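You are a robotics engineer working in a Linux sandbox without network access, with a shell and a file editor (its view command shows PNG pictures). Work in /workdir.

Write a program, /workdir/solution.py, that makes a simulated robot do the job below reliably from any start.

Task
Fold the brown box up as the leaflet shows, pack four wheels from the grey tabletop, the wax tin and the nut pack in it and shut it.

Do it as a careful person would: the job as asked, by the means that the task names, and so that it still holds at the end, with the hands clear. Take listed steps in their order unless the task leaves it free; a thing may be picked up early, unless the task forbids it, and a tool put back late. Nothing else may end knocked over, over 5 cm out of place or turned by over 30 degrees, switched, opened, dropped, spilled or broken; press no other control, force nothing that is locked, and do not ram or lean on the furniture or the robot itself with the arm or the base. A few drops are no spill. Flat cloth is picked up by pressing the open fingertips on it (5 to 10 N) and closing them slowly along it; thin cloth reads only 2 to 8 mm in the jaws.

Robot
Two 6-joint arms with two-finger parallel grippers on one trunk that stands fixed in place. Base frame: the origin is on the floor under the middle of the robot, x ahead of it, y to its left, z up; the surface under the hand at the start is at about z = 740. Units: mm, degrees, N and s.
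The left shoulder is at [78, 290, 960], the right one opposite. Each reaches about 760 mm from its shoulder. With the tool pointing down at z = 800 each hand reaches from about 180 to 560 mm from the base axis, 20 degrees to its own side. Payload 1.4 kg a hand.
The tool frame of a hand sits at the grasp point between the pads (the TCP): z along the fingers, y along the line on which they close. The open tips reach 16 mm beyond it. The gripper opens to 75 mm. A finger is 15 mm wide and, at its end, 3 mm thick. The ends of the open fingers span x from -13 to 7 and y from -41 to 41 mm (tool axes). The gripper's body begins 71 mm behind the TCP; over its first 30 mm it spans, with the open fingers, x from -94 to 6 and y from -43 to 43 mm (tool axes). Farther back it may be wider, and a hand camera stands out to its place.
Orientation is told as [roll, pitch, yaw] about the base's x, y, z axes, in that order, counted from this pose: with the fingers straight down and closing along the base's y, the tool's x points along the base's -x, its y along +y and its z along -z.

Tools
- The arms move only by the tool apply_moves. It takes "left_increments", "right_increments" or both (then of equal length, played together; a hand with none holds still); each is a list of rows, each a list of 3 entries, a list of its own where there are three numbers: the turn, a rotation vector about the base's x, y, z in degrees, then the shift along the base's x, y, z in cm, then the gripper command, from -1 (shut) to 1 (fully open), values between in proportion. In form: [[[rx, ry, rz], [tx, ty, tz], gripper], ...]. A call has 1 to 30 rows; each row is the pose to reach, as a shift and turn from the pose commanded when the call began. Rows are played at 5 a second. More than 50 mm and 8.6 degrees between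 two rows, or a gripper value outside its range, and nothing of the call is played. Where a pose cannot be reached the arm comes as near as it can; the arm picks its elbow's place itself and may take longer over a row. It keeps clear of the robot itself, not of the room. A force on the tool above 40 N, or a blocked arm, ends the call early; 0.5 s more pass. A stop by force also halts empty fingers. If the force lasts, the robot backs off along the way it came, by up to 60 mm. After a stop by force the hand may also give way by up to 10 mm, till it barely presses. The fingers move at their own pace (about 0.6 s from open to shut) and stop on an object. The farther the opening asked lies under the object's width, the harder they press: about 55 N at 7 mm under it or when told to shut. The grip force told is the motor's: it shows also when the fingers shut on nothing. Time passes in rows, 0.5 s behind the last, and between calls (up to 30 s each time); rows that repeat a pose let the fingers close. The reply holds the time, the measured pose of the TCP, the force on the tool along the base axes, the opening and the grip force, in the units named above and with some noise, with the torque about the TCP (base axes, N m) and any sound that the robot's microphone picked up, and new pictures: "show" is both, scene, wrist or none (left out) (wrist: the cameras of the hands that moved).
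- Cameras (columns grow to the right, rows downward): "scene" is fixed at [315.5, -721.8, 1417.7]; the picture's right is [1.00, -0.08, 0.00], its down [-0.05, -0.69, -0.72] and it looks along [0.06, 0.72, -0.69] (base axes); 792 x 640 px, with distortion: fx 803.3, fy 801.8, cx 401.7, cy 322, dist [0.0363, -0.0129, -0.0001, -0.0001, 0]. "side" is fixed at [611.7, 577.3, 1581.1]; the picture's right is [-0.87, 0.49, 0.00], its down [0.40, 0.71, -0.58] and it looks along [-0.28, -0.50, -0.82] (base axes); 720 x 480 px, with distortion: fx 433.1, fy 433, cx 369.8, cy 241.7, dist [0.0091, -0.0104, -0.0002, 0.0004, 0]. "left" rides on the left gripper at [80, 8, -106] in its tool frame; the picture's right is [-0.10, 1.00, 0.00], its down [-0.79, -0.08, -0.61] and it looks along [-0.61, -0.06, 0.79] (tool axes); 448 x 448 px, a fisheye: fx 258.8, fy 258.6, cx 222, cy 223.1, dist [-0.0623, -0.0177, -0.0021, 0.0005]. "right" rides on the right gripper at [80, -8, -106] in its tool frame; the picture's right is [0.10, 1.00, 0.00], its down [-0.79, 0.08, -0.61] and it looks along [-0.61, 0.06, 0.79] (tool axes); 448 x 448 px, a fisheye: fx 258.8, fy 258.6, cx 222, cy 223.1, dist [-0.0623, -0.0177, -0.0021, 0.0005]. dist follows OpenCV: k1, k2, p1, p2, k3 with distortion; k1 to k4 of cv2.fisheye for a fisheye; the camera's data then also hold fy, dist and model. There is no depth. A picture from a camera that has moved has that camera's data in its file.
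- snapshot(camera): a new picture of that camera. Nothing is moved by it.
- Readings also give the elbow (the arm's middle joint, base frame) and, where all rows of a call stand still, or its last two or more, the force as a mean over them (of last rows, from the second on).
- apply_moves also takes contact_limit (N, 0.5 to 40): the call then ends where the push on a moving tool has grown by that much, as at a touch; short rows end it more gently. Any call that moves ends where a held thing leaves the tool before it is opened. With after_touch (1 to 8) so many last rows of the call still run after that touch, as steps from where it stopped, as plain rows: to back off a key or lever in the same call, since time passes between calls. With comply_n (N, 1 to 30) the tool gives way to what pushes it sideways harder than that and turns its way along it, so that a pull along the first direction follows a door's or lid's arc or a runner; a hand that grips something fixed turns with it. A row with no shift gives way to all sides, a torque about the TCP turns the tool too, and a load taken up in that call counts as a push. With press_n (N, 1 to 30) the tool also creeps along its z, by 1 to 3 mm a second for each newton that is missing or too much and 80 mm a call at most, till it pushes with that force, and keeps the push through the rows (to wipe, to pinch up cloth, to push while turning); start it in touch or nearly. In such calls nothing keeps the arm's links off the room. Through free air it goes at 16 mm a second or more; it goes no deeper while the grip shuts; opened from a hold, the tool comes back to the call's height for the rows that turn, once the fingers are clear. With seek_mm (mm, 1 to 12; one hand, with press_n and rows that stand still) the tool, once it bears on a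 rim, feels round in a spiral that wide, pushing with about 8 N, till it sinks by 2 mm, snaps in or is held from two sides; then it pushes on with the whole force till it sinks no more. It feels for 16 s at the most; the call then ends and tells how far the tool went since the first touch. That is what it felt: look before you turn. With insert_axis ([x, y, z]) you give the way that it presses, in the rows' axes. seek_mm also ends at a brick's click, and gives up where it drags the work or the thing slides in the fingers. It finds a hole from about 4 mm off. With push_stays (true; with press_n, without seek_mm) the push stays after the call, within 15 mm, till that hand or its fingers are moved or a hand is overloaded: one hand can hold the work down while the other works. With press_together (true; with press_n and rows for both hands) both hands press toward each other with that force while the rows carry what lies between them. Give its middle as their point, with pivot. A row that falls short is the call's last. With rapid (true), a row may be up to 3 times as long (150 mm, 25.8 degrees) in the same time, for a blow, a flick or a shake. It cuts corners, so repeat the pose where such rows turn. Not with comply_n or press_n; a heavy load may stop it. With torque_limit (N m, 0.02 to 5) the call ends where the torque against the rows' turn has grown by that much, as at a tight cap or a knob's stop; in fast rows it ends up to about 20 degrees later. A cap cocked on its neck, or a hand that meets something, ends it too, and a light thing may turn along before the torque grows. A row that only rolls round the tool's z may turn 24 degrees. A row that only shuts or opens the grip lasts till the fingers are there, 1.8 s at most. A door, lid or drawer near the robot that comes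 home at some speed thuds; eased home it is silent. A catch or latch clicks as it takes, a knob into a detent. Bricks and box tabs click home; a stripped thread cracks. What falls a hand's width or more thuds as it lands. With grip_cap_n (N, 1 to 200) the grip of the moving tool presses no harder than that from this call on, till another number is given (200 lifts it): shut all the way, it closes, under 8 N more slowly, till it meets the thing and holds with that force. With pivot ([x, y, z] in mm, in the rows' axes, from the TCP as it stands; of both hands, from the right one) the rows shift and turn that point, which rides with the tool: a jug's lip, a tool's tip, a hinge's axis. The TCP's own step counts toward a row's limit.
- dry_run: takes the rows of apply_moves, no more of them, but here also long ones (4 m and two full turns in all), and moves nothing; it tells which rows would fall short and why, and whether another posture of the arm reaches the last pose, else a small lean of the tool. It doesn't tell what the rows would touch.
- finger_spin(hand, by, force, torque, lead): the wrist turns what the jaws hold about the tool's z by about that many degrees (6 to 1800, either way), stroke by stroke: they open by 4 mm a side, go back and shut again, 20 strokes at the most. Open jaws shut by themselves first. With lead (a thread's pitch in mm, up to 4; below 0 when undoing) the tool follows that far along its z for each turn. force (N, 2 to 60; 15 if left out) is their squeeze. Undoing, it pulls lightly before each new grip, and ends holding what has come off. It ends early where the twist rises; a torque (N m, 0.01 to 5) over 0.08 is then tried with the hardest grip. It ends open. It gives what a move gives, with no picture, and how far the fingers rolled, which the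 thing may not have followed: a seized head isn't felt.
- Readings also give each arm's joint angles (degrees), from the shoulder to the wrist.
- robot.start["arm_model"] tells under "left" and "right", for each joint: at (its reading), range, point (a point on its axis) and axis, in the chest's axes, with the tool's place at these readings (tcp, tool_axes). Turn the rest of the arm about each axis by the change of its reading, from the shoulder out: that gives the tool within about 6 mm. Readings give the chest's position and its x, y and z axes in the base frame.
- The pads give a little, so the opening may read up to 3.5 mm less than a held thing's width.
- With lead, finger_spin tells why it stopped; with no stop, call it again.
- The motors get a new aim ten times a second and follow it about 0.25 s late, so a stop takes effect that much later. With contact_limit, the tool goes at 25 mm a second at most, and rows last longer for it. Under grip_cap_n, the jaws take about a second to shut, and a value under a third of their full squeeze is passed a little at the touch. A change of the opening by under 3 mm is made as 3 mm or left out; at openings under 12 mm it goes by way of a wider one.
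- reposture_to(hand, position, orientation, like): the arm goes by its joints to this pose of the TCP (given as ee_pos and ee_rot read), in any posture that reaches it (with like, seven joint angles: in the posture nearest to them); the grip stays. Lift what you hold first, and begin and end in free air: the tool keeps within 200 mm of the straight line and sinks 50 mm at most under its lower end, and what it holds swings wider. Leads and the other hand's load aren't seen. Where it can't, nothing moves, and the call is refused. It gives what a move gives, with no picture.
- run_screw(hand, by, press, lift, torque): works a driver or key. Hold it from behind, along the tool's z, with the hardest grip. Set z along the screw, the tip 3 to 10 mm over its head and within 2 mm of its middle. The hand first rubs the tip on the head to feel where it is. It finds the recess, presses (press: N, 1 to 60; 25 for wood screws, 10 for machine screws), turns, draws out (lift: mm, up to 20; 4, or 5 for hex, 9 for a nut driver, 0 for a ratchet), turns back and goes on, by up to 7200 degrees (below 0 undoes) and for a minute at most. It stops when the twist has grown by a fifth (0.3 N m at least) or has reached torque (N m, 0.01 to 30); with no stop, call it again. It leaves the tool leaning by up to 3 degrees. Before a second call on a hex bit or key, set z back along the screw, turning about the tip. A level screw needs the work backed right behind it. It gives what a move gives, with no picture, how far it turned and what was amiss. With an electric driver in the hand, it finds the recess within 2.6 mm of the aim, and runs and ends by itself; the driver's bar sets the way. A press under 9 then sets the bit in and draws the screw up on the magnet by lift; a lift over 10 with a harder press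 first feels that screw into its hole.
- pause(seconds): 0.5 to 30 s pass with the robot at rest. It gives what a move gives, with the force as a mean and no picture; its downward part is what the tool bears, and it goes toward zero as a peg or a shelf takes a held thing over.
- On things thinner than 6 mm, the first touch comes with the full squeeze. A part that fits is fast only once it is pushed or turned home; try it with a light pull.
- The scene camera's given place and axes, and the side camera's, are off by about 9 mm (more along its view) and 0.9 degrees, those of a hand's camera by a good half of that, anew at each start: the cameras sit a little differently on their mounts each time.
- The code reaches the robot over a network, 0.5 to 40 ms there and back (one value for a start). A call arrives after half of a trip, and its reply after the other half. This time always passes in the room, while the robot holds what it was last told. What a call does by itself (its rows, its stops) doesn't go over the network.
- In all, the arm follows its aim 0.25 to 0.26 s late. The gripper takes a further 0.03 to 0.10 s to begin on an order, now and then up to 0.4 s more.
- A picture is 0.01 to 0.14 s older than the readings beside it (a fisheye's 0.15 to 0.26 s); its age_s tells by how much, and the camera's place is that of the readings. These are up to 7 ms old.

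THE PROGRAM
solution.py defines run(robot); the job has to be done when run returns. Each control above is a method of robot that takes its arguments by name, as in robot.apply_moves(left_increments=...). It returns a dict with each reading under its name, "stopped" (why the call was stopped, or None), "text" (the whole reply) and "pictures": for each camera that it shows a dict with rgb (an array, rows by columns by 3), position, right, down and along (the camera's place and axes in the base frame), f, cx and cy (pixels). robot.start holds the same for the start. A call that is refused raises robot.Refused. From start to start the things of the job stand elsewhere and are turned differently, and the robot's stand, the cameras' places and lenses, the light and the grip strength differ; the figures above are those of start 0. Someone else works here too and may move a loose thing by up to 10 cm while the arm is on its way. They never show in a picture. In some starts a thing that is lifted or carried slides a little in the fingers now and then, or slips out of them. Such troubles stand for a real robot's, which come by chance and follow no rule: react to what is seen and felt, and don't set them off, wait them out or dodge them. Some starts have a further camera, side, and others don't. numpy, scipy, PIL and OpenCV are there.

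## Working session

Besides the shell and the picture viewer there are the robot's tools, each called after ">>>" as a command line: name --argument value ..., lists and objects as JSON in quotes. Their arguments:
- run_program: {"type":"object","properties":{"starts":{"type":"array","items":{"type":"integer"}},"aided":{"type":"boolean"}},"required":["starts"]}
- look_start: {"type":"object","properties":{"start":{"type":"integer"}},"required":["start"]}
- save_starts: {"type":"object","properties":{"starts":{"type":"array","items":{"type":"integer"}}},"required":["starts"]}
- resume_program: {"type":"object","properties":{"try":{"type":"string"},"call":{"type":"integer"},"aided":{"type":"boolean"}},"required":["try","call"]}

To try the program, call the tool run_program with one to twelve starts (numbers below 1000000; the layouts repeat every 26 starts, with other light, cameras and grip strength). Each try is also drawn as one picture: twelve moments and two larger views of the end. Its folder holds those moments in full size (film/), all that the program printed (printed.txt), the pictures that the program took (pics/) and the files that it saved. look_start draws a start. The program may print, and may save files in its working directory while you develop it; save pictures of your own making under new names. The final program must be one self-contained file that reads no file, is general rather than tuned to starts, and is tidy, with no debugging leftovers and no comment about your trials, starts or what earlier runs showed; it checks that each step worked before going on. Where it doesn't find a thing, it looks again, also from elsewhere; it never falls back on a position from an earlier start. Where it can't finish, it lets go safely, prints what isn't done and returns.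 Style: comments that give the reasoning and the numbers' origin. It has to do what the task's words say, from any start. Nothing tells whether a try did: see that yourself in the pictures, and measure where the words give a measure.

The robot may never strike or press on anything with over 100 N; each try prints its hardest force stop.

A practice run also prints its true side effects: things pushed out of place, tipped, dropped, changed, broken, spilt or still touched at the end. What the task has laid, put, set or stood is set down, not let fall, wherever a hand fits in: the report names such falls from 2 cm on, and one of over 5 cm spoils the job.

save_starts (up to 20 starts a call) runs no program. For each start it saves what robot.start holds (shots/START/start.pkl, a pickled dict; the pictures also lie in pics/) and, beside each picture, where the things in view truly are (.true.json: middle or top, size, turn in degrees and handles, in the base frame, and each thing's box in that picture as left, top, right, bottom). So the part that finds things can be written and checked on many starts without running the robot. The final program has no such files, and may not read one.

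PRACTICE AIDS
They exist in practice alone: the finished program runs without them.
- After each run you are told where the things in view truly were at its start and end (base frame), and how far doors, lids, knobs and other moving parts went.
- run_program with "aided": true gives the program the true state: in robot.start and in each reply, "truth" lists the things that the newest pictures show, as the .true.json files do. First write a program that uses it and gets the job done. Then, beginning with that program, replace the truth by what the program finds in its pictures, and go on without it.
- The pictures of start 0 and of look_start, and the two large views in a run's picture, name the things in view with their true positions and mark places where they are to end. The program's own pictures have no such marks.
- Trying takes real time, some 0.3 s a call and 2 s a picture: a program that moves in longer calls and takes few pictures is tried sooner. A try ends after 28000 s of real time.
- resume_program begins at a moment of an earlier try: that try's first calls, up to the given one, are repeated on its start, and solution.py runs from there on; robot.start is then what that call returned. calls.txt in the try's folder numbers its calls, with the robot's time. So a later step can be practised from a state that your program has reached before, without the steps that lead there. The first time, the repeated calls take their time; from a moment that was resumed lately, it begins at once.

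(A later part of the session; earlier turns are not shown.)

```bash
cd /workdir && cat src/d_fold.py
```

```text
# ---------------------------------------------------------------- the job

TIP = A([0.0, 0.0, 15.7])           # the middle between the fingers' ends, in tool axes
WORK_PLACE = A([385.0, -55.0])     # both hands reach all round a box here, and stay clear of the easel
HOME = {"left": A([290.0, 220.0, 960.0]), "right": A([290.0, -380.0, 960.0])}
WRIST_TILT = {"left": 28, "right": 14}      # toward the robot: lets the wrist lean far over the box
HOLD = 16.0                         # N on the floor panel; twice what it takes to fold a wall


def steps(first, last, size=10):
    return np.linspace(first, last, 2 + int(abs(last - first) / size))[1:]


def finger_edges(opening):
    """Points along the four long edges of both fingers, in tool axes."""
    behind = np.arange(0, 66, 1.5)
    thick = np.interp(behind, [0, 25, 65], [3, 6.5, 23])
    return np.vstack([np.c_[x + 0 * behind, s * (opening / 2 + y * thick), TIP[2] - behind]
                      for x in (6.7, -13 - behind) for y in (0, 1) for s in (1, -1)])


def easy_axes(hand, place, yaw=0.0, outward=0.0):
    """Fingers down, but leant toward the shoulder where the arm would else be stretched out."""
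    inward = unit([60 - place[0], 300 * SIGN[hand] - place[1]])
    for lean in range(0, 50, 5):
        rot = tool_axes(yaw, lean * inward + [0, SIGN[hand] * outward])
        joints = inverse(hand, place - rot @ TIP, rot)
        if joints is not None and joints[2] > 45:
            break
    return rot


class Job:
    def __init__(self, robot):
        self.belief = Belief()
        self.hands = Hands(robot, self.belief)

    # ----- small moves

    def at(self, place, rot, opening, point=TIP, push=(0, 0, 0), panel="floor", angle=None):
        """An aim given in the flat blank's coordinates, carried along by that panel (folded to that angle)."""
        angles = self.belief.angles() if angle is None else {**self.belief.angles(), panel: angle}
        axes, shift = panel_frames(angles, *self.belief.box())[panel]
        return Aim(axes @ A(place, float) + shift, axes @ rot, opening, point, axes @ A(push, float))

    def way(self, vector):
        return self.belief.box()[0] @ A(vector, float)

    def hinge(self, name):
        axes, shift = self.belief.frames()[name]
        return axes @ PANELS[name].axis, axes @ PANELS[name].pivot + shift

    def go(self, hand, *aims, **options):
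        self.both({hand: list(aims)}, **options)

    def both(self, paths, yielding=False, **options):
        """Card that yields between the jaws is taken for a lost load and stops the call: then go on to the last aims."""
        for _ in range(4):
            if self.hands.move(paths, **options):
                return
            if not (yielding and "left the tool" in self.hands.trouble):
                break
            paths = {hand: path[-1:] for hand, path in paths.items()}
        raise Unfinished("a hand met something: " + self.hands.trouble)

    def wait(self, seconds):
        self.hands.reply = self.hands.robot.pause(seconds=seconds)

    def travel(self, hand, goal, *then, height=110, **options):
        """Through free air by the joints, which never leaves the arm's reach, arching up to that height."""
        start = self.hands.aim(hand)
        first, last = self.hands.arms[hand].joints_for(start), self.hands.arms[hand].joints_for(goal)
        route = []
        for share in np.linspace(0, 1, 3 + int(np.abs(last - first).max() / 5))[1:-1]:
            tcp, rot = forward(hand, first + share * (last - first) + self.belief.joint_error(hand))[:2]
            lift = min(TABLE + height, *(end.tcp[2] + 2 * np.linalg.norm((tcp - end.tcp)[:2]) for end in (start, goal))) - tcp[2]
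            while lift > 0 and joint_margin(hand, tcp + lift * Z, rot) < 0:
                lift -= 5
            route.append(Aim(tcp + max(lift, 0) * Z, rot, start.opening + share * (goal.opening - start.opening)))
        self.go(hand, *route, goal, *then, speed=200, **options)

    def draw_back(self, hand, distance=50, opening=None):
        """Take the push off, open to that width and draw back along the fingers."""
        aim = self.hands.aim(hand).but(push=0 * Z)
        aim = aim if opening is None else aim.but(opening=opening)
        self.go(hand, aim, *[aim] * (opening is not None), aim.but(-distance * aim.rot[:, 2]), speed=120)

    def withdraw(self, hand, distance=50, opening=None):
        self.draw_back(hand, distance, opening)
        self.travel(hand, Aim(HOME[hand], DOWN, 75))

    def press(self, hand, x, y, force=HOLD):
        """Hold the box down with shut fingers. They touch slowly, since a blow would stop the arm."""
        spot = self.at((x, y, CARD), DOWN, 0)
        spot = spot.but(rot=easy_axes(hand, spot.place, outward=22))
        spot = spot.but(point=TIP + X * (6.7 if spot.rot[2, 0] < 0 else -13))
        self.travel(hand, spot.but(70 * Z), spot.but(12 * Z))
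        self.go(hand, spot.but(-4 * Z), speed=20)
        self.go(hand, spot.but(-Z, push=-force * Z))

    def braced(self, hand, *aims, **options):
        """Move one hand while the other, which holds the box, leans against its push."""
        holder = self.hands.aim(OTHER[hand])
        self.both({hand: list(aims), OTHER[hand]: [holder.but(push=-HOLD * Z - aim.push * [1, 1, 0]) for aim in aims]}, **options)

    def follow(self, hand, aims, most=14):
        """Go through the aims against springy card, adding to their push what each miss shows to be lacking."""
        extra = np.zeros(3)
        for aim in aims:
            for _ in range(4):
                push = aim.push + extra
                push *= min(1, most / (np.linalg.norm(push) + 1e-9))
                self.braced(hand, aim.but(push=push), yielding=True)
                miss = aim.place - self.hands.place(hand, aim.point)
                extra = push - aim.push + np.clip(0.7 * self.hands.arms[hand].force_for(miss), -2, 2)
                if np.linalg.norm(miss) < 6:
                    break

    def observe(self, *cameras, moved=(6, 2)):
        self.belief.box_may_have_moved(*moved)
        return self.belief.fit(self.hands.look(cameras))

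    # ----- the sides

    def side_pinch(self, side, angle, opening, x=0, depth=25, tilt=None):
        """The fingers astride a side wall, their ends so far down from its upper edge."""
        s = SIGN[side]
        rot = turn(-s * 90 * X) @ turn(-(WRIST_TILT[side] if tilt is None else tilt) * Y) @ DOWN
        return self.at((x, s * (HALF_Y + WALL - depth), CARD / 2), rot, opening, panel=side + " side", angle=angle)

    def roll(self, hand, crease, start, end, push=-3 * Z, **options):
        """Swing the pinched card about its crease. The slight push keeps the crease on the table."""
        axis, pivot = self.hinge(crease)
        aim = self.hands.aim(hand).but(push=push)
        self.go(hand, *[aim.turned(axis * (angle - start), pivot) for angle in steps(start, end)], **options)

    def shut_on_card(self, hand):
        """Shut the jaws and take the place where the hand has come to rest as its aim."""
        aim = self.hands.aim(hand).but(opening=0)
        self.go(hand, aim, rest=3)
        self.go(hand, aim.but(place=self.hands.place(hand, aim.point)))
        return 1.0 < self.hands.reply[hand + "_opening"] < 5

    def lift_back_ear(self):
        """No finger gets under flat card. But a finger's corner, pushed on the cut edge of the small
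        back ear, lifts it by friction; the ear then stays up by some 20 degrees."""
        rot = turn(14.6 * Z) @ turn(12 * X) @ turn(-5 * Y) @ DOWN        # one corner of one finger leads
        corner, edge, out = A([6.7, -20, 15.7]), A([124.2, -154, 0]), A([0.447, -0.894, 0])

        def on_ear(gap, push, angle=0, rise=0):
            aim = self.at(edge + gap * out, DOWN, 40, corner, push, "right back ear", angle)
            return aim.but(rise * Z, rot=self.way(rot))

        self.press("left", 0, 20)
        self.travel("right", on_ear(10, 0 * Z, rise=40), on_ear(6, 0 * Z, rise=8))
        self.go("right", on_ear(3, -Z), speed=25)
        self.go("right", on_ear(-3, -5.5 * out - Z), speed=10)
        self.go("right", *[on_ear(-3, -5.5 * out + Z * min(2, a / 12), a, 1.5 + min(4, a / 6)) for a in steps(0, 48, 8)], speed=50, rest=8)
        self.go("right", self.hands.aim("right").but(self.way([6, -25, -5]), push=0 * Z))

    def raise_right_side(self):
        """The lower finger goes under the raised ear. Shutting the jaws on it swings the side up."""
        rot, corner = turn(45 * X) @ DOWN, A([6.7, -27.5, 15.7])
        self.go("right", self.at((104, -178, 30), rot, 55, corner), self.at((104, -170, 6), rot, 55, corner), speed=100)
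        self.go("right", self.at((104, -146, 5), rot, 55, corner), speed=30)
        self.go("right", self.at((104, -142, 7), rot, 40, A([6.7, -20, 15.7])), self.side_pinch("right", 45, 0, 111, 22, 0), speed=30)
        self.shut_on_card("right")
        self.withdraw("left")
        self.roll("right", "right side", 45, 90, rest=8)
        self.roll("right", "right side", 90, 50, 0 * Z)
        self.draw_back("right", opening=30)
        self.belief.assume_crease("right side", 45, 6)

    def take_side(self, side, **where):
        angle = self.belief.angles()[side + " side"]
        self.travel(side, self.side_pinch(side, angle, 36, depth=-25, **where), height=0)
        self.go(side, self.side_pinch(side, angle, 36, **where))
        return self.shut_on_card(side)

    def carry_box(self, hand, x, y, yaw):
        """Slide the box by the wall that the hand holds."""
        change = A([x, y, yaw]) - self.belief.x[[0, 1, 5]]
        aim, middle = self.hands.aim(hand).but(push=0 * Z), self.belief.box()[1]
        self.go(hand, *[aim.turned(change[2] * share * Z, middle).but(share * change * [1, 1, 0]) for share in steps(0, 1, 0.13)], rest=1)
        self.belief.x[[0, 1, 5]] += change

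    def crush(self, hand, name, along, angle=165, yaw=0, tilt=0, seconds=4):
        """Card keeps only about 0.57 of the angle to which it was held, so a raised panel is folded nearly flat.
        One fingertip stands on the panel next to it and pins the box, while the closing jaws sweep it over."""
        panel, lean = PANELS[name], 24
        out = np.cross(Z, panel.axis)
        distance = ((panel.corners - panel.pivot[:2]) @ out[:2]).max() + 7
        spot = panel.pivot + along * np.abs(panel.axis) - distance * out + CARD / 2 * Z
        upright = turn(-tilt * np.cross(Z, np.abs(panel.axis))) @ tool_axes(yaw)
        inner, slope = -np.sign(upright[:, 1] @ out), np.tan(np.radians(180 - angle))
        last = distance * slope / (sin(lean) + cos(lean) * slope) - 1.5

        def astride(leaning, opening, force, lift=0):
            point = (6.7 if tilt else -3, inner * (opening / 2 + 1.5), TIP[2])
            return self.at(spot + lift * Z, turn(panel.axis * leaning) @ upright, opening, point, -force * Z, panel.parent)

        sweep = [astride(np.interp(w, [55, 75], [lean, 4]), w, 22) for w in steps(75, last, 6)]
        self.travel(hand, astride(4, 75, 0, 65), astride(4, 75, 0, 12), height=0)
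        self.go(hand, astride(4, 75, 0, -4), speed=20)
        self.go(hand, astride(4, 75, 18), *sweep, rest=5 * seconds, yielding=True)
        self.go(hand, *sweep[::-2], astride(4, 75, 16), astride(4, 75, 0), astride(4, 75, 0, 65), speed=100, yielding=True)
        self.belief.assume_crease(name, 0.57 * angle, 4)

    def set_side(self, side, start):
        """Card keeps about 0.6 of the angle to which it was held, so the wall is folded over till its ears touch."""
        self.roll(side, side + " side", start, 140, rest=40)
        self.roll(side, side + " side", 140, 85, 0 * Z)
        self.belief.assume_crease(side + " side", 82, 3)

    def tip_box(self, hand, angle, x):
        """Pitch the box about a line across it, by the pinched wall. Returns the aims that lower it again."""
        aim = self.hands.aim(hand).but(push=0 * Z)
        aims = [aim.turned(self.way(Y) * a, self.at((x, 0, 0), DOWN, 0).place) for a in np.linspace(0, angle, 4)]
        self.go(hand, *aims, rest=1)
        return aims[::-1]

    def raise_left_side(self):
        """The right hand tips the blank's front up, so that the left hand's lower finger gets under the left side."""
        lower = self.tip_box("right", 10, 150)
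        rot, corner = self.way(np.eye(3)).T @ self.side_pinch("left", 45, 0).rot, A([6.7, 37.5, 15.7])
        self.travel("left", self.at((-45, 215, 60), rot, 75, corner), self.at((-45, 190, 7), rot, 75, corner))
        self.go("left", self.at((-45, 140, 6), rot, 75, corner))
        self.go("right", *lower)
        self.go("left", self.side_pinch("left", 45, 0, -35), speed=30)
        self.shut_on_card("left")
        self.withdraw("right", opening=30)

    # ----- the ears

    def fold_ear(self, side, end):
        """The inner finger sweeps the ear round, then the jaws fold it nearly flat against its wall."""
        s, name = SIGN[side], f"{side} {end} ear"
        ahead = 1 if end == "back" else -1
        rot = self.side_pinch(side, None, 0, tilt=10 if end == "back" else 5).rot

        def against(angle, opening, gap=0):
            # A finger touches the ear's upper edge 15 mm behind its end, with its straight or its sloping side.
            point = (6.7 if end == "back" else -28, -s * (opening / 2 + 2), 0.7)
            return self.at((ahead * (78.5 + 40), s * 159, -2 - gap), DOWN, opening, point, panel=name, angle=angle).but(rot=rot)

        def closing(angle):
            return against(angle, min(70, 6 + 40 * sin(angle) + (162 - angle)))

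        start = self.belief.angles()[name]
        self.travel(side, against(start, 70, 12).but(45 * Z), against(start, 70, 12), height=130)
        self.go(side, *[against(a, 70) for a in steps(start, 130)], *map(closing, steps(130, 162)), speed=80, rest=25, yielding=True)
        self.go(side, *map(closing, steps(162, 80)), speed=120, yielding=True)
        self.go(side, self.hands.aim(side).but(45 * Z), speed=120)
        self.belief.assume_crease(name, 86, 6)

    # ----- the front wall

    def on_front_flap(self, wall, top, inner, lean, opening, force, reach=172, y=25):
        """The left hand's farther fingertip on the outside of the inner wall, with the three creases at these angles."""
        axes, shift = panel_frames({"front wall": wall, "wall top": top, "inner wall": inner})["inner wall"]
        corner = np.interp(wall + top + inner, [160, 200], [3, 0])
        return self.at(axes @ A([-reach, y, 0]) + shift, tool_axes(-90, (-lean, 0)), opening, (0, opening / 2 + corner, TIP[2]), force * axes[:, 2])

    def raise_front_wall(self):
        self.take_side("right", x=15, tilt=-20)
        self.roll("right", "right side", self.belief.angles()["right side"], 93, 0 * Z)
        self.belief.assume_crease("right side", 92, 2)
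        self.carry_box("right", 430, -70, -50)
        self.observe("scene")
        held = self.hands.aim("right")
        self.tip_box("right", 9, 150)
        low = self.at((-155, 25, 14), tool_axes(-90, (-45, 0)), 0)
        self.travel("left", low.but(self.way([-50, 0, 60])), low.but(self.way([-45, 0, 3])))
        self.go("left", low)
        under = self.on_front_flap(14, 7, 6, 45, 0, 2.5, 152)
        self.both({"right": [held.but(push=-5 * Z - under.push * [1, 1, 0])], "left": [under]}, speed=40)
        self.braced("left", under)
        self.braced("left", *[self.on_front_flap(angle, 8, 7, 45, max(0, angle - 45), 3.5, 158) for angle in steps(14, 88)])
        for name, angle in (("front wall", 89), ("wall top", 6), ("inner wall", 5), ("left front ear", 90), ("right front ear", 90)):
            self.belief.assume_crease(name, angle, 3)
        self.observe("scene", "left")

    def roll_front_wall(self):
        def bent(bend):
            top = min(max(bend - 15, bend / 2), 98)
            lean = np.interp(bend, [20, 45, 80, 110, 125], [45, 35, 18, 5, 0])
            tip = self.on_front_flap(90, top, bend - top, lean, 0, 0, 173)
            span = (tip.place - self.at((-HALF_X - CARD / 2, 0, 0), DOWN, 0).place) @ self.way(X)
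            aim = self.on_front_flap(90, top, bend - top, lean, span / cos(lean) + np.interp(bend, [30, 85, 110], [30, 5, 0]),
                                     np.interp(bend, [12, 36], [3, 7]), 173)
            return aim.but(push=aim.push + self.way(X) * max(0, 3.5 - aim.push @ self.way(X)))

        def astride(opening, height, down):
            return self.at((-HALF_X - CARD / 2, 25, height), tool_axes(-90), opening, (0, -opening / 2, TIP[2]), (2, 0, -down))

        self.roll("right", "right side", 93, 89, -5 * Z)
        self.follow("left", map(bent, range(12, 121, 12)))
        self.follow("left", [astride(36, 24, 8), astride(32, 15, 8)], most=18)
        for opening in (24, 16, 0):
            self.braced("left", astride(max(opening, 9), 17, 4).but(opening=opening), yielding=True, rest=3)
        aim = self.hands.aim("left")
        self.go("left", aim, grip_cap_n=14, rest=5, yielding=True)
        self.go("left", aim.but(push=-28 * Z), rest=8, yielding=True)
        self.go("left", aim.but(push=-2 * Z), grip_cap_n=200, rest=2, yielding=True)

    def press_wall_top(self):
        spot = self.at((-HALF_X + CARD, 0, WALL + CARD), DOWN, 0, TIP - 3 * X)
        self.travel("left", spot.but(50 * Z), spot.but(12 * Z))
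        self.go("left", spot.but(-3 * Z), speed=20)
        self.go("left", spot.but(push=-26 * Z), rest=15)
        self.withdraw("left")

    # ----- the lid

    def hold_front(self, y=0, yaw=90):
        """The double front wall is a rigid handle for the whole box."""
        grip = self.at((-HALF_X + CARD, y, 16), tool_axes(yaw), 40)
        self.travel("left", grip.but(70 * Z), grip)
        self.shut_on_card("left")
        return 6 < self.hands.reply["left_opening"] < 13

    def bear_down(self, hand):
        """The hand on the front wall presses as if on the floor panel behind it."""
        aim = self.hands.aim(hand)
        spot = aim.place + self.way([45, 0, 0])
        self.go(hand, aim.but(place=spot, point=(spot - aim.tcp) @ aim.rot, push=-HOLD * Z))

    def behind_lid(self, wall, lid, force):
        """The right hand's shut fingers behind the lid's free edge, which rests on their slope while it is low."""
        pitch = max(wall + lid, 53)
        axes, shift = panel_frames({"back wall": wall, "lid": lid})["lid flap"]
        place = axes @ A([325, -55, 0]) + shift - 22 * A([cos(pitch), 0, sin(pitch)])
        return self.at(place, turn(-40 * Z) @ tool_axes(90, (48, 0)), 0, (6.7, 1.5, TIP[2]), force * axes[:, 2])

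    def raise_lid(self):
        lower = self.tip_box("left", -14, -HALF_X)
        under = self.behind_lid(7, 0, 0)
        self.travel("right", under.but(self.way([70, 0, 70])), under.but(self.way([40, 0, 0])))
        self.go("right", under)
        self.go("left", *lower)
        self.bear_down("left")
        arc = [self.behind_lid(wall, min(0.7 * wall, 20), min(wall / 10, 2.2)) for wall in steps(9, 92, 8)]
        self.braced("right", *arc, speed=100, rest=20)
        self.braced("right", *[self.behind_lid(wall, 0, 0) for wall in steps(92, 35)], speed=120)
        self.belief.assume_crease("back wall", 52, 5)
        self.belief.assume_crease("lid", 3, 3)
        self.withdraw("right")

    def fold_wing(self, side):
        s, name, tilt = SIGN[side], side + " lid wing", 10
        along, across = A([-cos(tilt), -s * sin(tilt), 0]), A([sin(tilt), -s * cos(tilt), 0])

        def pinch(angle, opening):
            return self.at((247, s * 132, CARD / 2), np.c_[across, np.cross(along, across), along], opening, (6.7, 0, TIP[2]), panel=name, angle=angle)

        first = pinch(40, 75)
        self.travel("right", first.but(-90 * first.rot[:, 2]), first, height=280)
        self.go("right", pinch(40, 0), rest=3)
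        self.go("right", pinch(70, 0), pinch(40, 0), yielding=True)
        self.go("right", pinch(40, 18), rest=3)
        self.go("right", pinch(40, 0), rest=3)
        self.go("right", *[pinch(angle, 0) for angle in steps(40, 155)], rest=40, yielding=True)
        self.go("right", *[pinch(angle, 0) for angle in steps(155, 88)], yielding=True)
        self.draw_back("right", 90, 30)
        self.belief.assume_crease(name, 87, 4)

    def fold_flap(self, most=120):
        tilt = 40
        along, across = A([-cos(tilt), sin(tilt), 0]), A([-sin(tilt), -cos(tilt), 0])

        def pinch(angle, opening):
            push = -2.2 * self.belief.frames()["lid"][0][:, 2] * np.clip(angle / 25, 0, 1) * (opening == 0)
            aim = self.at((303, -10, CARD / 2), np.c_[across, np.cross(along, across), along], opening, panel="lid flap", angle=angle)
            return aim.but(push=push)

        first = pinch(10, 50)
        self.travel("right", first.but(-70 * first.rot[:, 2]), first, height=280)
        self.go("right", pinch(10, 0), rest=3)
        self.go("right", *[pinch(angle, 0) for angle in steps(10, most)], rest=10, yielding=True)
        self.go("right", *[pinch(angle, 0).but(push=0 * Z) for angle in steps(most, 0.56 * most)], yielding=True)
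        self.draw_back("right", 60, 30)
        self.belief.assume_crease("lid flap", 0.55 * most, 5)
```

```bash
cd /workdir && cat src/b_see.py && cat dev/dbg.py && cat dev/e8.py && cat mk.sh && cat dev/fake.py
```

```text
# ---------------------------------------------------------------- pictures

FINGERTIP = A([6.7, 1.4, 15.7])     # a finger's corner on the camera's side, in tool axes; y from its pad
CARD_WARMTH = 0.46                  # log(red / blue) of the card, more than the grey table's in every light


def project(picture, points):
    """Pixels of points given in the camera's axes."""
    k, (x, y, z) = picture["dist"], np.moveaxis(points, -1, 0)
    if picture["model"] == "fisheye":
        r = np.hypot(x, y) + 1e-9
        angle = np.arctan2(r, z)
        t = np.minimum(angle ** 2, 2.0)
        scale = angle * (1 + t * (k[0] + t * (k[1] + t * (k[2] + t * k[3])))) / r
    else:
        z = np.maximum(z, 1)
        t = np.minimum((x ** 2 + y ** 2) / z ** 2, 2.0)
        scale = (1 + t * (k[0] + t * (k[1] + t * k[4]))) / z
    return np.stack([picture["f"] * x * scale + picture["cx"], picture["fy"] * y * scale + picture["cy"]], -1)


def given_pose(picture):
    u, _, v = np.linalg.svd(A([picture["right"], picture["down"], picture["along"]], float).T)
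    return A(picture["position"], float), u @ v


def sample(image, pixels):
    return map_coordinates(image, [pixels[..., 1], pixels[..., 0]], order=1, mode="nearest")


def hand_spheres(opening):
    """The hand as balls (x, y, z, radius in tool axes): fingers, body, camera boom, wrist."""
    balls = []
    for s in (1, -1):
        for z, back, thick in ((11, -9, 3.5), (2, -13, 4), (-8, -24, 5), (-20, -36, 7.5), (-34, -54, 10), (-52, -72, 13)):
            for x in np.linspace(7 - thick, back, 2 + int(-back / thick / 1.5)):
                balls.append([x, s * (opening / 2 + thick - 2), z, thick + 1])
    balls += [[x, y, -80, 20] for x in (-12, -44, -76) for y in (-32, 0, 32)]
    balls += [[-44, 0, z, 38] for z in (-110, -140, -170)]
    balls += [[x, 0, -118, 10] for x in (5, 25, 45, 65)] + [[88, 0, -114, 20]]
    return A(balls, float)


def arm_spheres(hand, q, opening):
    """The hand, the wrist motors and the two long links as balls in the base frame."""
    tcp, rot, points, axes = forward(hand, q)
    balls = hand_spheres(opening)
    balls[:, :3] = balls[:, :3] @ rot.T + tcp
    links = [[*(points[5] + axes[4] * SIGN[hand] * reach), 38] for reach in (30, 60)]
    for a, b, radius in ((1, 2, 50), (2, 3, 50), (3, 5, 45)):
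        links += [[*p, radius] for p in np.linspace(points[a], points[b], 3 if a == 3 else 8)]
    return np.vstack([balls, links])


def behind_balls(eye, points, balls, margin):
    """Which points the balls hide from the eye."""
    rays, offsets = unit(points - eye), balls[:, :3] - eye
    along = rays @ offsets.T
    near = rows_dot(offsets, offsets) - along ** 2 < (balls[:, 3] + margin) ** 2
    return (near & (along > 0) & (along < np.linalg.norm(points - eye, axis=1)[:, None])).any(1)


class View:
    """One picture, with the readings taken beside it and its colours balanced on the grey table."""

    def __init__(self, name, reply):
        self.name, self.picture = name, reply["pictures"][name]
        self.joints = {hand: read_joints(reply, hand) for hand in SIGN}
        self.opening = {hand: reply[hand + "_opening"] for hand in SIGN}
        self.eye, self.axes = given_pose(self.picture)
        self.rgb = cv2.GaussianBlur(self.picture["rgb"].astype(np.float32), (0, 0), 0.7)
        if name in SIGN:
            tcp, rot = read_pose(reply, name)
            exact = inverse(name, tcp, rot)         # finer than the joint readings' tenth of a degree
            if exact is not None and np.abs(exact - self.joints[name]).max() < 1:
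                self.joints[name] = exact
            self.mount = (self.eye - tcp) @ rot, rot.T @ self.axes

    def pixels(self, points):
        return project(self.picture, (points - self.eye) @ self.axes)

    def inside(self, points):
        """Which points fall well inside the picture (a fisheye's image circle ends at about 235 px)."""
        pixels, (height, width) = self.pixels(points), self.rgb.shape[:2]
        ok = (pixels > 4).all(-1) & (pixels < [width - 5, height - 5]).all(-1) & ((points - self.eye) @ self.axes[:, 2] > 5)
        if self.name in SIGN:
            ok &= np.linalg.norm(pixels - [self.picture["cx"], self.picture["cy"]], axis=-1) < 228
        return ok

    def colours(self, points):
        pixels = self.pixels(points)
        return np.stack([sample(self.rgb[..., i], pixels) for i in range(3)], -1)

    def table_colour(self):
        """The commonest nearly grey colour in front of the robot, or None if the table hardly shows."""
        grid = np.stack(np.meshgrid(np.arange(200, 640, 8), np.arange(-440, 300, 8), [TABLE]), -1).reshape(-1, 3)
        colours = self.colours(grid[self.inside(grid)]) + 1
        warmth, green = np.log(colours[:, 0] / colours[:, 2]), np.log(colours[:, 1] / colours[:, 2])
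        grey = (warmth > -0.25) & (warmth < 0.33) & (np.abs(green - warmth / 2) < 0.12) & (colours.mean(1) > 75)
        return np.median(colours[grey], 0) if grey.sum() > 150 else None

    def balance(self, table):
        self.rgb = self.rgb / table.astype(np.float32)      # the lit table is now (1, 1, 1)
        self.light = self.rgb.mean(2)
        self.warmth = np.log((self.rgb[..., 0] + 0.03) / (self.rgb[..., 2] + 0.03))
        self.brown = self.rgb[..., 0] - self.rgb[..., 2]


# ---------------------------------------------------------------- what is believed about the box and the robot

def state_layout():
    """Where each unknown sits in the state, and its standard deviation at the start."""
    spreads = {"box": [200, 200, 1.0, 0.1, 0.1, 40], "creases": [0.2] * len(CREASES),
               "scene": [6, 6, 9, 0.7, 0.7, 0.7], "side": [6, 6, 9, 0.7, 0.7, 0.7]}
    for hand in SIGN:
        spreads[hand + " offset"] = [0.8, 1.0, 1.0, 2.5, 2.5, 3.5]          # constant errors of the joint readings
        spreads[hand + " flex"] = [0.12, 0.18, 0.18, 0.3, 0.3, 0.3]         # their share that changes with posture
        spreads[hand] = [3.5, 3.5, 3.5, 0.5, 0.5, 0.5]                      # the camera on its mount
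    ends = np.cumsum([len(spread) for spread in spreads.values()])
    slices = {name: slice(end - len(spread), end) for (name, spread), end in zip(spreads.items(), ends)}
    return slices, np.concatenate(list(spreads.values()))


AT, FIRST_SPREAD = state_layout()


class Belief:
    """A Kalman filter over the box's pose, its crease angles, and the errors of arms and cameras.

    The hands are up to 6 degrees from where they are read, which is far too much for 3 mm card.
    Fitting the blank's outline in the hands' pictures measures those errors along with the box.
    """

    def __init__(self):
        self.x = np.zeros(len(FIRST_SPREAD))
        self.cov = np.diag(FIRST_SPREAD ** 2)
        self.table_colours, self.last_joints = {}, {}

    # ----- reading the state

    def box(self):
        x, y, z, roll, pitch, yaw = self.x[AT["box"]]
        return turn([roll, pitch, 0]) @ turn(yaw * Z), A([x, y, TABLE + z])

    def angles(self):
        return dict(zip(CREASES, self.x[AT["creases"]]))

    def frames(self):
        return panel_frames(self.angles(), *self.box())

    def joint_error(self, hand):
        return self.x[AT[hand + " offset"]] + self.x[AT[hand + " flex"]]

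    def place_camera(self, view):
        """Set the view's eye and axes to where its camera is believed to be."""
        error = self.x[AT[view.name]]
        if view.name in SIGN:
            tcp, rot, _, _ = forward(view.name, view.joints[view.name] + self.joint_error(view.name))
            eye, axes = tcp + rot @ view.mount[0], rot @ view.mount[1]
        else:
            eye, axes = given_pose(view.picture)
        view.eye, view.axes = eye + axes @ error[:3], axes @ turn(error[3:])

    def view(self, name, reply):
        view = View(name, reply)
        self.place_camera(view)
        table = view.table_colour()
        if table is not None:
            self.table_colours[name] = table
        view.balance(self.table_colours.get(name, np.full(3, 120.0)))
        return view

    def hidden(self, view, points):
        """Which points the arms hide."""
        hidden = np.zeros(len(points), bool)
        for hand in SIGN:
            balls = arm_spheres(hand, view.joints[hand] + self.joint_error(hand), view.opening[hand])
            if hand == view.name:
                hidden |= behind_balls(view.eye, points, balls[np.linalg.norm(balls[:, :3] - view.eye, axis=1) > 75], 3)
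            else:
                hidden |= behind_balls(view.eye, points, balls, 10)
        return hidden

    # ----- changing the state

    def assume(self, index, value, spread):
        """Forget what was known about one unknown."""
        self.x[index] = value
        self.cov[index, :] = self.cov[:, index] = 0
        self.cov[index, index] = spread ** 2

    def assume_crease(self, name, angle, spread):
        self.assume(AT["creases"].start + CREASES.index(name), angle, spread)

    def box_may_have_moved(self, distance, angle):
        for index, spread in ((0, distance), (1, distance), (5, angle)):
            self.cov[index, index] += spread ** 2

    def arm_has_moved(self, hand, joints):
        """The flex is forgotten over about 40 degrees of joint travel."""
        kept = np.exp(-np.linalg.norm(joints - self.last_joints.get(hand, joints)) / 40) * 0.97
        self.last_joints[hand] = joints
        part = AT[hand + " flex"]
        self.x[part] *= kept
        self.cov[part, :] *= kept
        self.cov[:, part] *= kept
        self.cov[part, part] += np.diag(FIRST_SPREAD[part] ** 2 * (1 - kept ** 2))

    def correct(self, slopes, misses, spread):
        """The plain Kalman step for measurements that miss their prediction by so much."""
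        gain = self.cov @ slopes.T @ np.linalg.inv(slopes @ self.cov @ slopes.T + spread ** 2 * np.eye(len(misses)))
        self.x += gain @ misses
        self.cov -= gain @ slopes @ self.cov

    # ----- measuring

    def camera_slopes(self, view, points, directions, with_arm=True):
        """How far each point's pixel moves along its direction with each error of the camera and its arm.

        Also returns how far it moves with the point itself."""
        pixels = view.pixels(points)
        pull = np.stack([rows_dot(view.pixels(points + 0.1 * axis) - pixels, directions) / 0.1 for axis in np.eye(3)], 1)
        slopes = np.zeros((len(points), len(self.x)))
        slopes[:, AT[view.name]] = -np.c_[pull @ view.axes, np.radians(np.cross(points - view.eye, pull) @ view.axes)]
        if view.name in SIGN and with_arm:
            _, _, pivots, axes = forward(view.name, view.joints[view.name] + self.joint_error(view.name))
            swing = -np.radians(rows_dot(np.cross(points[:, None] - pivots, pull[:, None]), axes))
            slopes[:, AT[view.name + " offset"]] = slopes[:, AT[view.name + " flex"]] = swing
        return slopes, pull

    def measure_fingertips(self, view):
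        """Find the two dark fingertips against a bright ground: they fix the camera on its mount."""
        hand, step = view.name, 0.25
        tcp, rot, _, _ = forward(hand, view.joints[hand] + self.joint_error(hand))
        across, along = np.meshgrid(np.arange(-12, 12, step), np.arange(14, -18, -step))
        tips, found = [], []
        for s in (1, -1):
            tip = (FINGERTIP + Y * view.opening[hand] / 2) * [1, s, 1]
            patch = (tip + across[..., None] * Y + along[..., None] * Z) @ rot.T + tcp
            light = sample(view.light, view.pixels(patch))
            ground, finger = np.median(light[:40]), np.percentile(light[-20:], 15)
            _, labels, boxes, _ = cv2.connectedComponentsWithStats((light < (ground + finger) / 2).astype(np.uint8))
            dark = labels == 1 + np.argmax(np.bincount(labels[-1], minlength=len(boxes) + 1)[1:])
            widths = dark.sum(1) * step
            top = np.argmax(widths >= 1.5)
            # A fingertip is about 5 mm wide 4 mm behind its end; anything else has dark ground behind it.
            if ground < 1.8 * finger or not 4 < top < len(widths) - 20 or not 2.5 < widths[top + 16] < 8:
                return False
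            tips.append(rot @ tip + tcp)
            found.append(view.pixels(patch[top:top + 6][dark[top:top + 6]].mean(0) + 0.7 * rot[:, 2]))
        points = np.repeat(tips, 2, 0)
        slopes, _ = self.camera_slopes(view, points, np.tile(np.eye(2), (2, 1)), with_arm=False)
        self.correct(slopes, (A(found) - view.pixels(A(tips))).ravel(), 0.7)
        self.place_camera(view)
        return True

    def outline(self, view, frames):
        """Samples of the box's outline against the table: panel numbers, points, normals in the picture."""
        panel = OUTLINE[:, 0].astype(int)
        rots, shifts = (A([frames[name][i] for name in NAMES])[panel] for i in (0, 1))
        upper = rows_dot(view.eye - shifts, rots[:, :, 2]) > CARD / 2       # the cut edge is dark: take the face's rim
        points = rows_dot(rots, np.c_[OUTLINE[:, 1:3], upper * CARD][:, None]) + shifts
        normals = rows_dot(rots[:, :, :2], OUTLINE[:, None, 3:5])
        tangents = np.cross(rots[:, :, 2], normals)
        outward = unit(np.cross(tangents, points - view.eye))
        facing = rows_dot(outward, normals)
        outward *= np.sign(facing)[:, None]
        keep = (np.abs(facing) > 0.15) & view.inside(points)
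        keep &= first_hit(frames, view.eye, points - 1.5 * outward)[0] == panel
        keep &= first_hit(frames, view.eye, points + 4.5 * outward)[0] < 0
        keep[keep] = ~self.hidden(view, points[keep])
        panel, points, tangents, outward = panel[keep], points[keep], tangents[keep], outward[keep]
        pixels = view.pixels(points)
        along, away = unit(view.pixels(points + tangents) - pixels), view.pixels(points + outward) - pixels
        return panel, points, unit(away - along * rows_dot(away, along)[:, None])

    def box_slopes(self, view, frames, panel, points, directions):
        slopes, pull = self.camera_slopes(view, points, directions)
        slopes[:, AT["box"]] = np.c_[pull, np.radians(np.cross(points - frames["floor"][1], pull))]
        pivots = A([frames[name][0] @ PANELS[name].pivot + frames[name][1] for name in CREASES])
        axes = A([frames[name][0] @ PANELS[name].axis for name in CREASES])
        swing = np.radians(rows_dot(np.cross(points[:, None] - pivots, pull[:, None]), axes))
        slopes[:, AT["creases"]] = swing * MOVED_BY[panel]
        return slopes

    @staticmethod
    def find_edges(view, pixels, normals, reach):
        """Along each normal, the place within reach where brown card gives way to grey table."""
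        steps = np.arange(-reach.max() - 4, reach.max() + 4.1, 0.5)
        track = pixels[:, None] + normals[:, None] * steps[:, None]
        brown, warmth, light = (sample(image, track) for image in (view.brown, view.warmth, view.light))
        drop = brown[:, 6:-10] - brown[:, 10:-6]
        beyond_is_table = (warmth[:, 16:] < CARD_WARMTH / 2) & (light[:, 16:] > 0.45)
        plausible = beyond_is_table & (warmth[:, 2:-14] > CARD_WARMTH / 2) & (np.abs(steps[8:-8]) <= reach[:, None])
        best = np.argmax(drop * plausible * (1 - 0.4 * np.abs(steps[8:-8]) / reach[:, None]), 1).clip(1, drop.shape[1] - 2)
        each = np.arange(len(pixels))
        before, peak, after = (drop[each, best + k] for k in (-1, 0, 1))
        between = np.clip((after - before) / (2 * np.maximum(2 * peak - before - after, 1e-6)), -1, 1)
        return steps[8:-8][best] + 0.5 * between, plausible[each, best] & (peak > 0.05)

    def fit(self, views):
        """Fit the outline to these views, coarse to fine. Returns the share of it that was found in each."""
        prior, prior_weight, cov = self.x.copy(), np.linalg.inv(self.cov), self.cov
        for blur in (12, 8, 5, 3, 2, 1.2, 1, 1):
            frames, weight, pull, shares = self.frames(), prior_weight.copy(), prior_weight @ (prior - self.x), []
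            for view in views:
                self.place_camera(view)
                panel, points, normals = self.outline(view, frames)
                if len(points) < 8:
                    shares.append(0.0)
                    continue
                slopes = self.box_slopes(view, frames, panel, points, normals)
                spread = np.sqrt(rows_dot(slopes @ cov, slopes))
                misses, found = self.find_edges(view, view.pixels(points), normals, np.clip(3 * spread + blur, 2.5, 36))
                # Neighbouring samples err alike, so each counts as if it were good to 1.5 px only.
                trust = found / (1.5 * blur) ** 2 / (1 + misses ** 2 / (blur ** 2 + spread ** 2))
                weight += slopes.T @ (slopes * trust[:, None])
                pull += slopes.T @ (misses * trust)
                shares.append(np.mean(found & (np.abs(misses) < 1.5)))
            cov = np.linalg.inv(weight)
            self.x = self.x + cov @ pull
        self.cov = (cov + cov.T) / 2
        for view in views:
            self.place_camera(view)
        return shares


MAP_STEP = 4.0      # mm a pixel in the map of the table on which the blank is first sought


def find_blank(belief, views):
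    """Slide and turn the flat blank's shape over a map of brown and grey. Returns x, y, yaw and the match (0 to 1)."""
    grid = np.stack(np.meshgrid(np.arange(-160, 1000, MAP_STEP), np.arange(-720, 640, MAP_STEP), [TABLE], indexing="ij"), -1)[:, :, 0]
    points, votes, seen = grid.reshape(-1, 3), 0.0, 0.0
    for view in views:
        visible = view.inside(points) & (points[:, 0] > 150) & (points[:, 0] < 820)
        visible[visible] = ~belief.hidden(view, points[visible])
        pixels = view.pixels(points)
        visible &= sample(view.light, pixels) > 0.5
        trust = 0.3 if view.name in SIGN else 1.0       # a hand's camera may be 30 mm off until it is measured
        votes = votes + trust * visible * np.clip(sample(view.warmth, pixels) / CARD_WARMTH * 4 - 2, -1, 1)
        seen = seen + trust * visible
    brown = (votes / np.maximum(seen, 0.3)).reshape(grid.shape[:2]).astype(np.float32)
    best, half = (-np.inf,), 96
    for yaw in np.arange(-60, 61, 2.0):
        shape = np.zeros((2 * half + 1, 2 * half + 1), np.uint8)
        for panel in PANELS.values():
            corners = panel.corners @ turn(yaw * Z)[:2, :2].T / MAP_STEP + half
            cv2.fillConvexPoly(shape, np.round(corners[:, ::-1]).astype(np.int32), 1)
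        band = np.ones((17, 17), np.uint8)
        rim = 2.0 * shape - cv2.dilate(shape, band) - 0.7 * cv2.erode(shape, band)
        match = cv2.matchTemplate(brown, rim.astype(np.float32), cv2.TM_CCORR) / np.abs(rim).sum()
        i, j = np.unravel_index(match.argmax(), match.shape)
        best = max(best, (match[i, j], *grid[i + half, j + half, :2], yaw))
    return (*best[1:], best[0])

# ======== dev helpers
import pickle, time, sys
np.set_printoptions(precision=1, suppress=True, linewidth=200)
SHORT={'right side':'sR','left side':'sL','right front ear':'feR','left front ear':'feL','right back ear':'beR','left back ear':'beL','front wall':'F','wall top':'T','inner wall':'I','back wall':'B','lid':'L','right lid wing':'wR','left lid wing':'wL','lid flap':'fl'}
def truth(reply):
    out={}
    for t in reply.get('truth',[]):
        if t['name']=='brown box': out['box']=(*t['centre'],(t['yaw']+270)%360-180,t['tilt'])
        elif 'now' in t: out[t['name'][10:]]=t['now']
    return out
def tstr(reply):
    return ' '.join('%s=%s'%(SHORT.get(k,k), ('%.0f'%v) if k!='box' else ','.join('%.0f'%a for a in v)) for k,v in truth(reply).items() if k=='box' or abs(v)>=1.5)
def odd(r):
    return [l[:200] for l in r['text'].split('\n') if l.strip() and not l.startswith(('time','left_','right_','left joints','right joints','chest','truth')) and 'png' not in l and 'icture' not in l]
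FAKE=False
class Dev(Job):
    trace=False
    def __init__(s,robot,state=None):
        Job.__init__(s,robot); s.r=robot; s.b=s.belief; s.h=s.hands; s.n=0
        if state:
            s.b.__dict__.update(state['b']); s.__dict__.update(state.get('j',{})); s.n=0
            for h in SIGN:
                a=s.h.arms[h]; a.command,a.joints,a.lead,d=state[h]; a.aim=Aim(**d)
    def state(s):
        return {'b':s.b.__dict__,'j':{k:v for k,v in s.__dict__.items() if k not in('r','b','h','belief','hands','trace','n')},**{h:(a.command,a.joints,a.lead,a.aim.__dict__) for h,a in s.h.arms.items()}}
    def save(s,name):
        if FAKE: return
        s.wait(0.5); pickle.dump(s.state(),open(name+'.pkl','wb')); print('SAVED',name,'t',s.h.reply['time'])
    def rep(s,h,tag=''):
        Q,o=s.b.box(); a=s.h.aim(h); r=s.h.reply
        f=lambda v:','.join('%.0f'%x for x in v)
        print(tag,h[0],f((a.place-o)@Q),'d',f((s.h.place(h,a.point)-a.place)@Q),'F',f(A(r[h+'_ft_force'])@Q),'w%.0f'%r[h+'_opening'],tstr(r) if r['pictures'] else '', *odd(r))
    def both(s,paths,**kw):
        if s.trace>1 and kw.get('show','none')=='none': kw['show']='scene' if s.trace==2 else 'both'
        err=None
        try: Job.both(s,paths,**kw)
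        except Unfinished as e: err=e
        if FAKE:
            s.r.report(s,paths)
            if err: raise err
            return
        if s.trace>1: s.n+=1; pickle.dump((s.b.__dict__,s.h.reply),open('log%02d.pkl'%s.n,'wb'))
        if s.trace or err or odd(s.h.reply):
            f=sys._getframe(1)
            while f.f_code.co_name in('go','roll','shut_on_card','travel','draw_back','braced','follow'): f=f.f_back
            for h in list(paths)[:1 if s.trace else 2]: s.rep(h,'%d %s:%d'%(s.n,f.f_code.co_name[:6],f.f_lineno))
        if err: raise err
    def cheat(s,tag='',pose=True):
        """state from truth; the pictures are kept for work on the vision"""
        if FAKE: return
        s.wait(0.5); V=s.h.look(['scene','left','right']); t=truth(s.r.snapshot(camera='scene'))
        for h in SIGN: t={**truth(s.r.snapshot(camera=h)),**t} if 0 else t
        s.h.reply['truth']=[]; print('==',tag,' '.join('%s=%s'%(SHORT.get(k,k),np.round(v)) for k,v in t.items() if k=='box' or abs(v)>1.5))
        for k,v in t.items():
            if k!='box': s.b.assume_crease(k,v,1)
        if pose and 'box' in t:
            for i,j in((0,0),(1,1),(5,3)): s.b.assume(i,t['box'][j],1.5 if i<5 else .7)
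        sh=s.b.fit(V); print('   fit',np.round(sh,2),s.b.x[[0,1,2,5]])
        pickle.dump((s.state(),{k:v for k,v in s.h.reply.items()},t),open('see_%s.pkl'%tag,'wb'))
    def observe(s,*a,**k):
        if FAKE: return [1]
        x=s.b.x.copy(); sh=Job.observe(s,*a,**k); s.n+=1
        r=s.h.reply; r['truth']=s.r.snapshot(camera='scene').get('truth',[]) if 'truth' not in r or not r['truth'] else r['truth']; t=truth(r)
        pickle.dump((s.b.__dict__,r),open('log%02d.pkl'%s.n,'wb'))
        an=s.b.angles()
        print(s.n,'OBS',x[[0,1,5]],'->',s.b.x[[0,1,5]],'true',t.get('box'),np.round(sh,2)*100,' '.join('%s=%.0f/%.0f'%(SHORT[k],an[k],v) for k,v in t.items() if k!='box' and max(abs(v),abs(an[k]))>2.5))
        return sh
    def survey(s):
        b,H=s.b,s.h
        H.move({h:[Aim([330,SIGN[h]*150,980],tool_axes(-SIGN[h]*20),75)] for h in SIGN},speed=150,rest=2,show='both')
        V=H.look(['scene','left','right']); f=find_blank(b,V)
        b.assume(0,f[0],15);b.assume(1,f[1],15);b.assume(5,f[2],3)
        print([b.measure_fingertips(v) for v in V[1:]],[b.fit([v]) for v in V])
        for h,sg in SIGN.items():
            o=OTHER[h]; H.move({o:[Aim([300,-sg*330,960],DOWN,75)]},speed=150)
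            for p,yaw,lean in (((60,sg*20,110),-sg*60,(0,0)),((50,sg*90,90),sg*20,(0,sg*25)),((110,sg*40,130),0,(-15,0))):
                H.move({h:[s.at(p,tool_axes(yaw,lean),75,(0,0,0))]},speed=150,rest=2,show='wrist')
                v,=H.look([h]); t=b.measure_fingertips(v); x=b.x.copy(); sh=b.fit([v]); print(h,t,np.round(sh,2),b.joint_error(h),b.x[AT[h]][:3],b.x[[0,1,2,5]])
            H.move({h:[Aim([300,sg*330,960],DOWN,75)]},speed=150)
        print('truth',tstr(s.r.start))
def run(robot):
    d=Dev(robot,STATE); d.trace=1
    d.press_wall_top(); d.observe('scene'); d.trace=0
    d.hold_front(25,-90); d.carry_box('left',345,-85,0); d.withdraw('left',opening=35); d.observe('scene')
    for side in ('right','left'):
        d.press(OTHER[side],10,-SIGN[side]*50,10)
        d.fold_ear(side,'back'); d.withdraw(OTHER[side]); d.withdraw(side,0); d.observe('scene')
    d.save('backears')
    d.hold_front(25,-90); d.carry_box('left',350,10,-50); d.draw_back('left',70,35); d.observe('scene')
    d.hold_front(); d.carry_box('left',350,20,-68); d.observe('scene'); d.trace=2
    d.raise_lid(); d.cheat('lid'); d.save('lid')
#!/bin/bash
# mk.sh file.py [RUN STATE]  : build solution.py for dev; with RUN/STATE embeds that state and prints the call to resume from
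cat src/[a-y]_*.py dev/dbg.py "$1" > solution.py
if [ -n "$2" ]; then
python3 - "$2" "$3" <<'P'
import sys,glob,base64,re
run=sorted(glob.glob('runs/%s*'%sys.argv[1]))[0]
open('solution.py','a').write('\nimport base64\nSTATE=pickle.loads(base64.b64decode(%r))\n'%base64.b64encode(open(f'{run}/{sys.argv[2]}.pkl','rb').read()))
t=re.search(r'SAVED %s t ([\d.]+)'%sys.argv[2],open(run+'/printed.txt').read()).group(1)
print(run,t,[l[:60] for l in open(run+'/calls.txt') if re.search(r'\b%s\b'%re.escape(t),l[:40])])
P
fi
python3 -m py_compile solution.py
# kinematic stand-in: python3 dev/fake.py [-v]  (runs solution.py with its STATE; reports tight clearances)
import sys,types,os
sol=types.ModuleType('s'); exec(compile(open('solution.py').read(),'solution.py','exec'),sol.__dict__)
globals().update({k:v for k,v in sol.__dict__.items() if not k.startswith('__')}); sol.FAKE=True
from scipy.spatial.transform import Rotation as Ro
from scipy.spatial.distance import cdist
class Fake:
    def __init__(s):
        s.c={h:sol.STATE[h][0] for h in SIGN}; s.w={h:sol.STATE[h][3]['opening'] for h in SIGN}; s.t=0; s.m={}; s.start=s.reply()
    def reply(s):
        r={'time':s.t,'stopped':None,'text':'','pictures':{}}
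        for h,(p,R) in s.c.items():
            q=inverse(h,p,R)
            r.update({h+'_ee_pos':p,h+'_ee_rot':Ro.from_matrix(R@DOWN.T).as_euler('xyz',degrees=True),h+'_opening':max(s.w[h],2),h+'_ft_force':[0,0,0],h+'_joint angles':np.insert(q if q is not None else np.zeros(6),2,0)})
        return r
    def pause(s,seconds): s.t+=seconds; return s.reply()
    def apply_moves(s,show=None,**kw):
        c0=dict(s.c); inc={h:kw[h+'_increments'] for h in SIGN if h+'_increments' in kw}
        for k in range(len(next(iter(inc.values())))):
            for h,rows in inc.items():
                r,t,g=rows[k]; s.c[h]=(c0[h][0]+10*A(t),turn(r)@c0[h][1]); s.w[h]=(g+1)*37.5
            s.t+=.2; B={}
            for h in SIGN:
                q=inverse(h,*s.c[h])
                if q is None: s.m['reach']=-99; continue
                B[h]=arm_spheres(h,q,s.w[h])
                if h in inc:
                    b=B[h]; n=len(hand_spheres(0))+5
                    s.low('joint',min((q-JOINT_RANGE[:,0]).min(),(JOINT_RANGE[:,1]-q).min())); s.low('elbow',q[2]-20)
                    s.low('body',(np.hypot(np.maximum(b[:n,0]-163,0),np.maximum(b[:n,2]-850,0))-b[:n,3]).min())
                    s.low('table',(b[b[:,3]>12,2]-b[b[:,3]>12,3]).min()-740)
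                    s.low('easel',(np.hypot(np.maximum(520+.3*(b[:,2]-740)-b[:,0],0),np.maximum(80-b[:,1],0))-b[:,3]).min())
            if len(B)==2: s.low('hands',(cdist(B['left'][:,:3],B['right'][:,:3])-B['left'][:,3:]-B['right'][:,3]).min())
        s.t+=.5; return s.reply()
    def low(s,k,v): s.m[k]=min(s.m.get(k,1e9),v)
    def report(s,d,paths):
        f=sys._getframe(2)
        while f.f_code.co_name in('go','roll','shut_on_card','travel','draw_back','braced','follow'): f=f.f_back
        lim=dict(joint=5,elbow=14,body=10,table=8,easel=10,hands=18,reach=0)
        bad={k:round(v) for k,v in s.m.items() if v<lim[k] or '-v' in sys.argv}
        if bad: print('%s:%d'%(f.f_code.co_name,f.f_lineno),list(paths),bad)
        s.m={}
sol.Arm.force_for=lambda s,m:np.zeros(3)
r=Fake(); sol.run(r); print('fake done, t=%.0f'%r.t)
```

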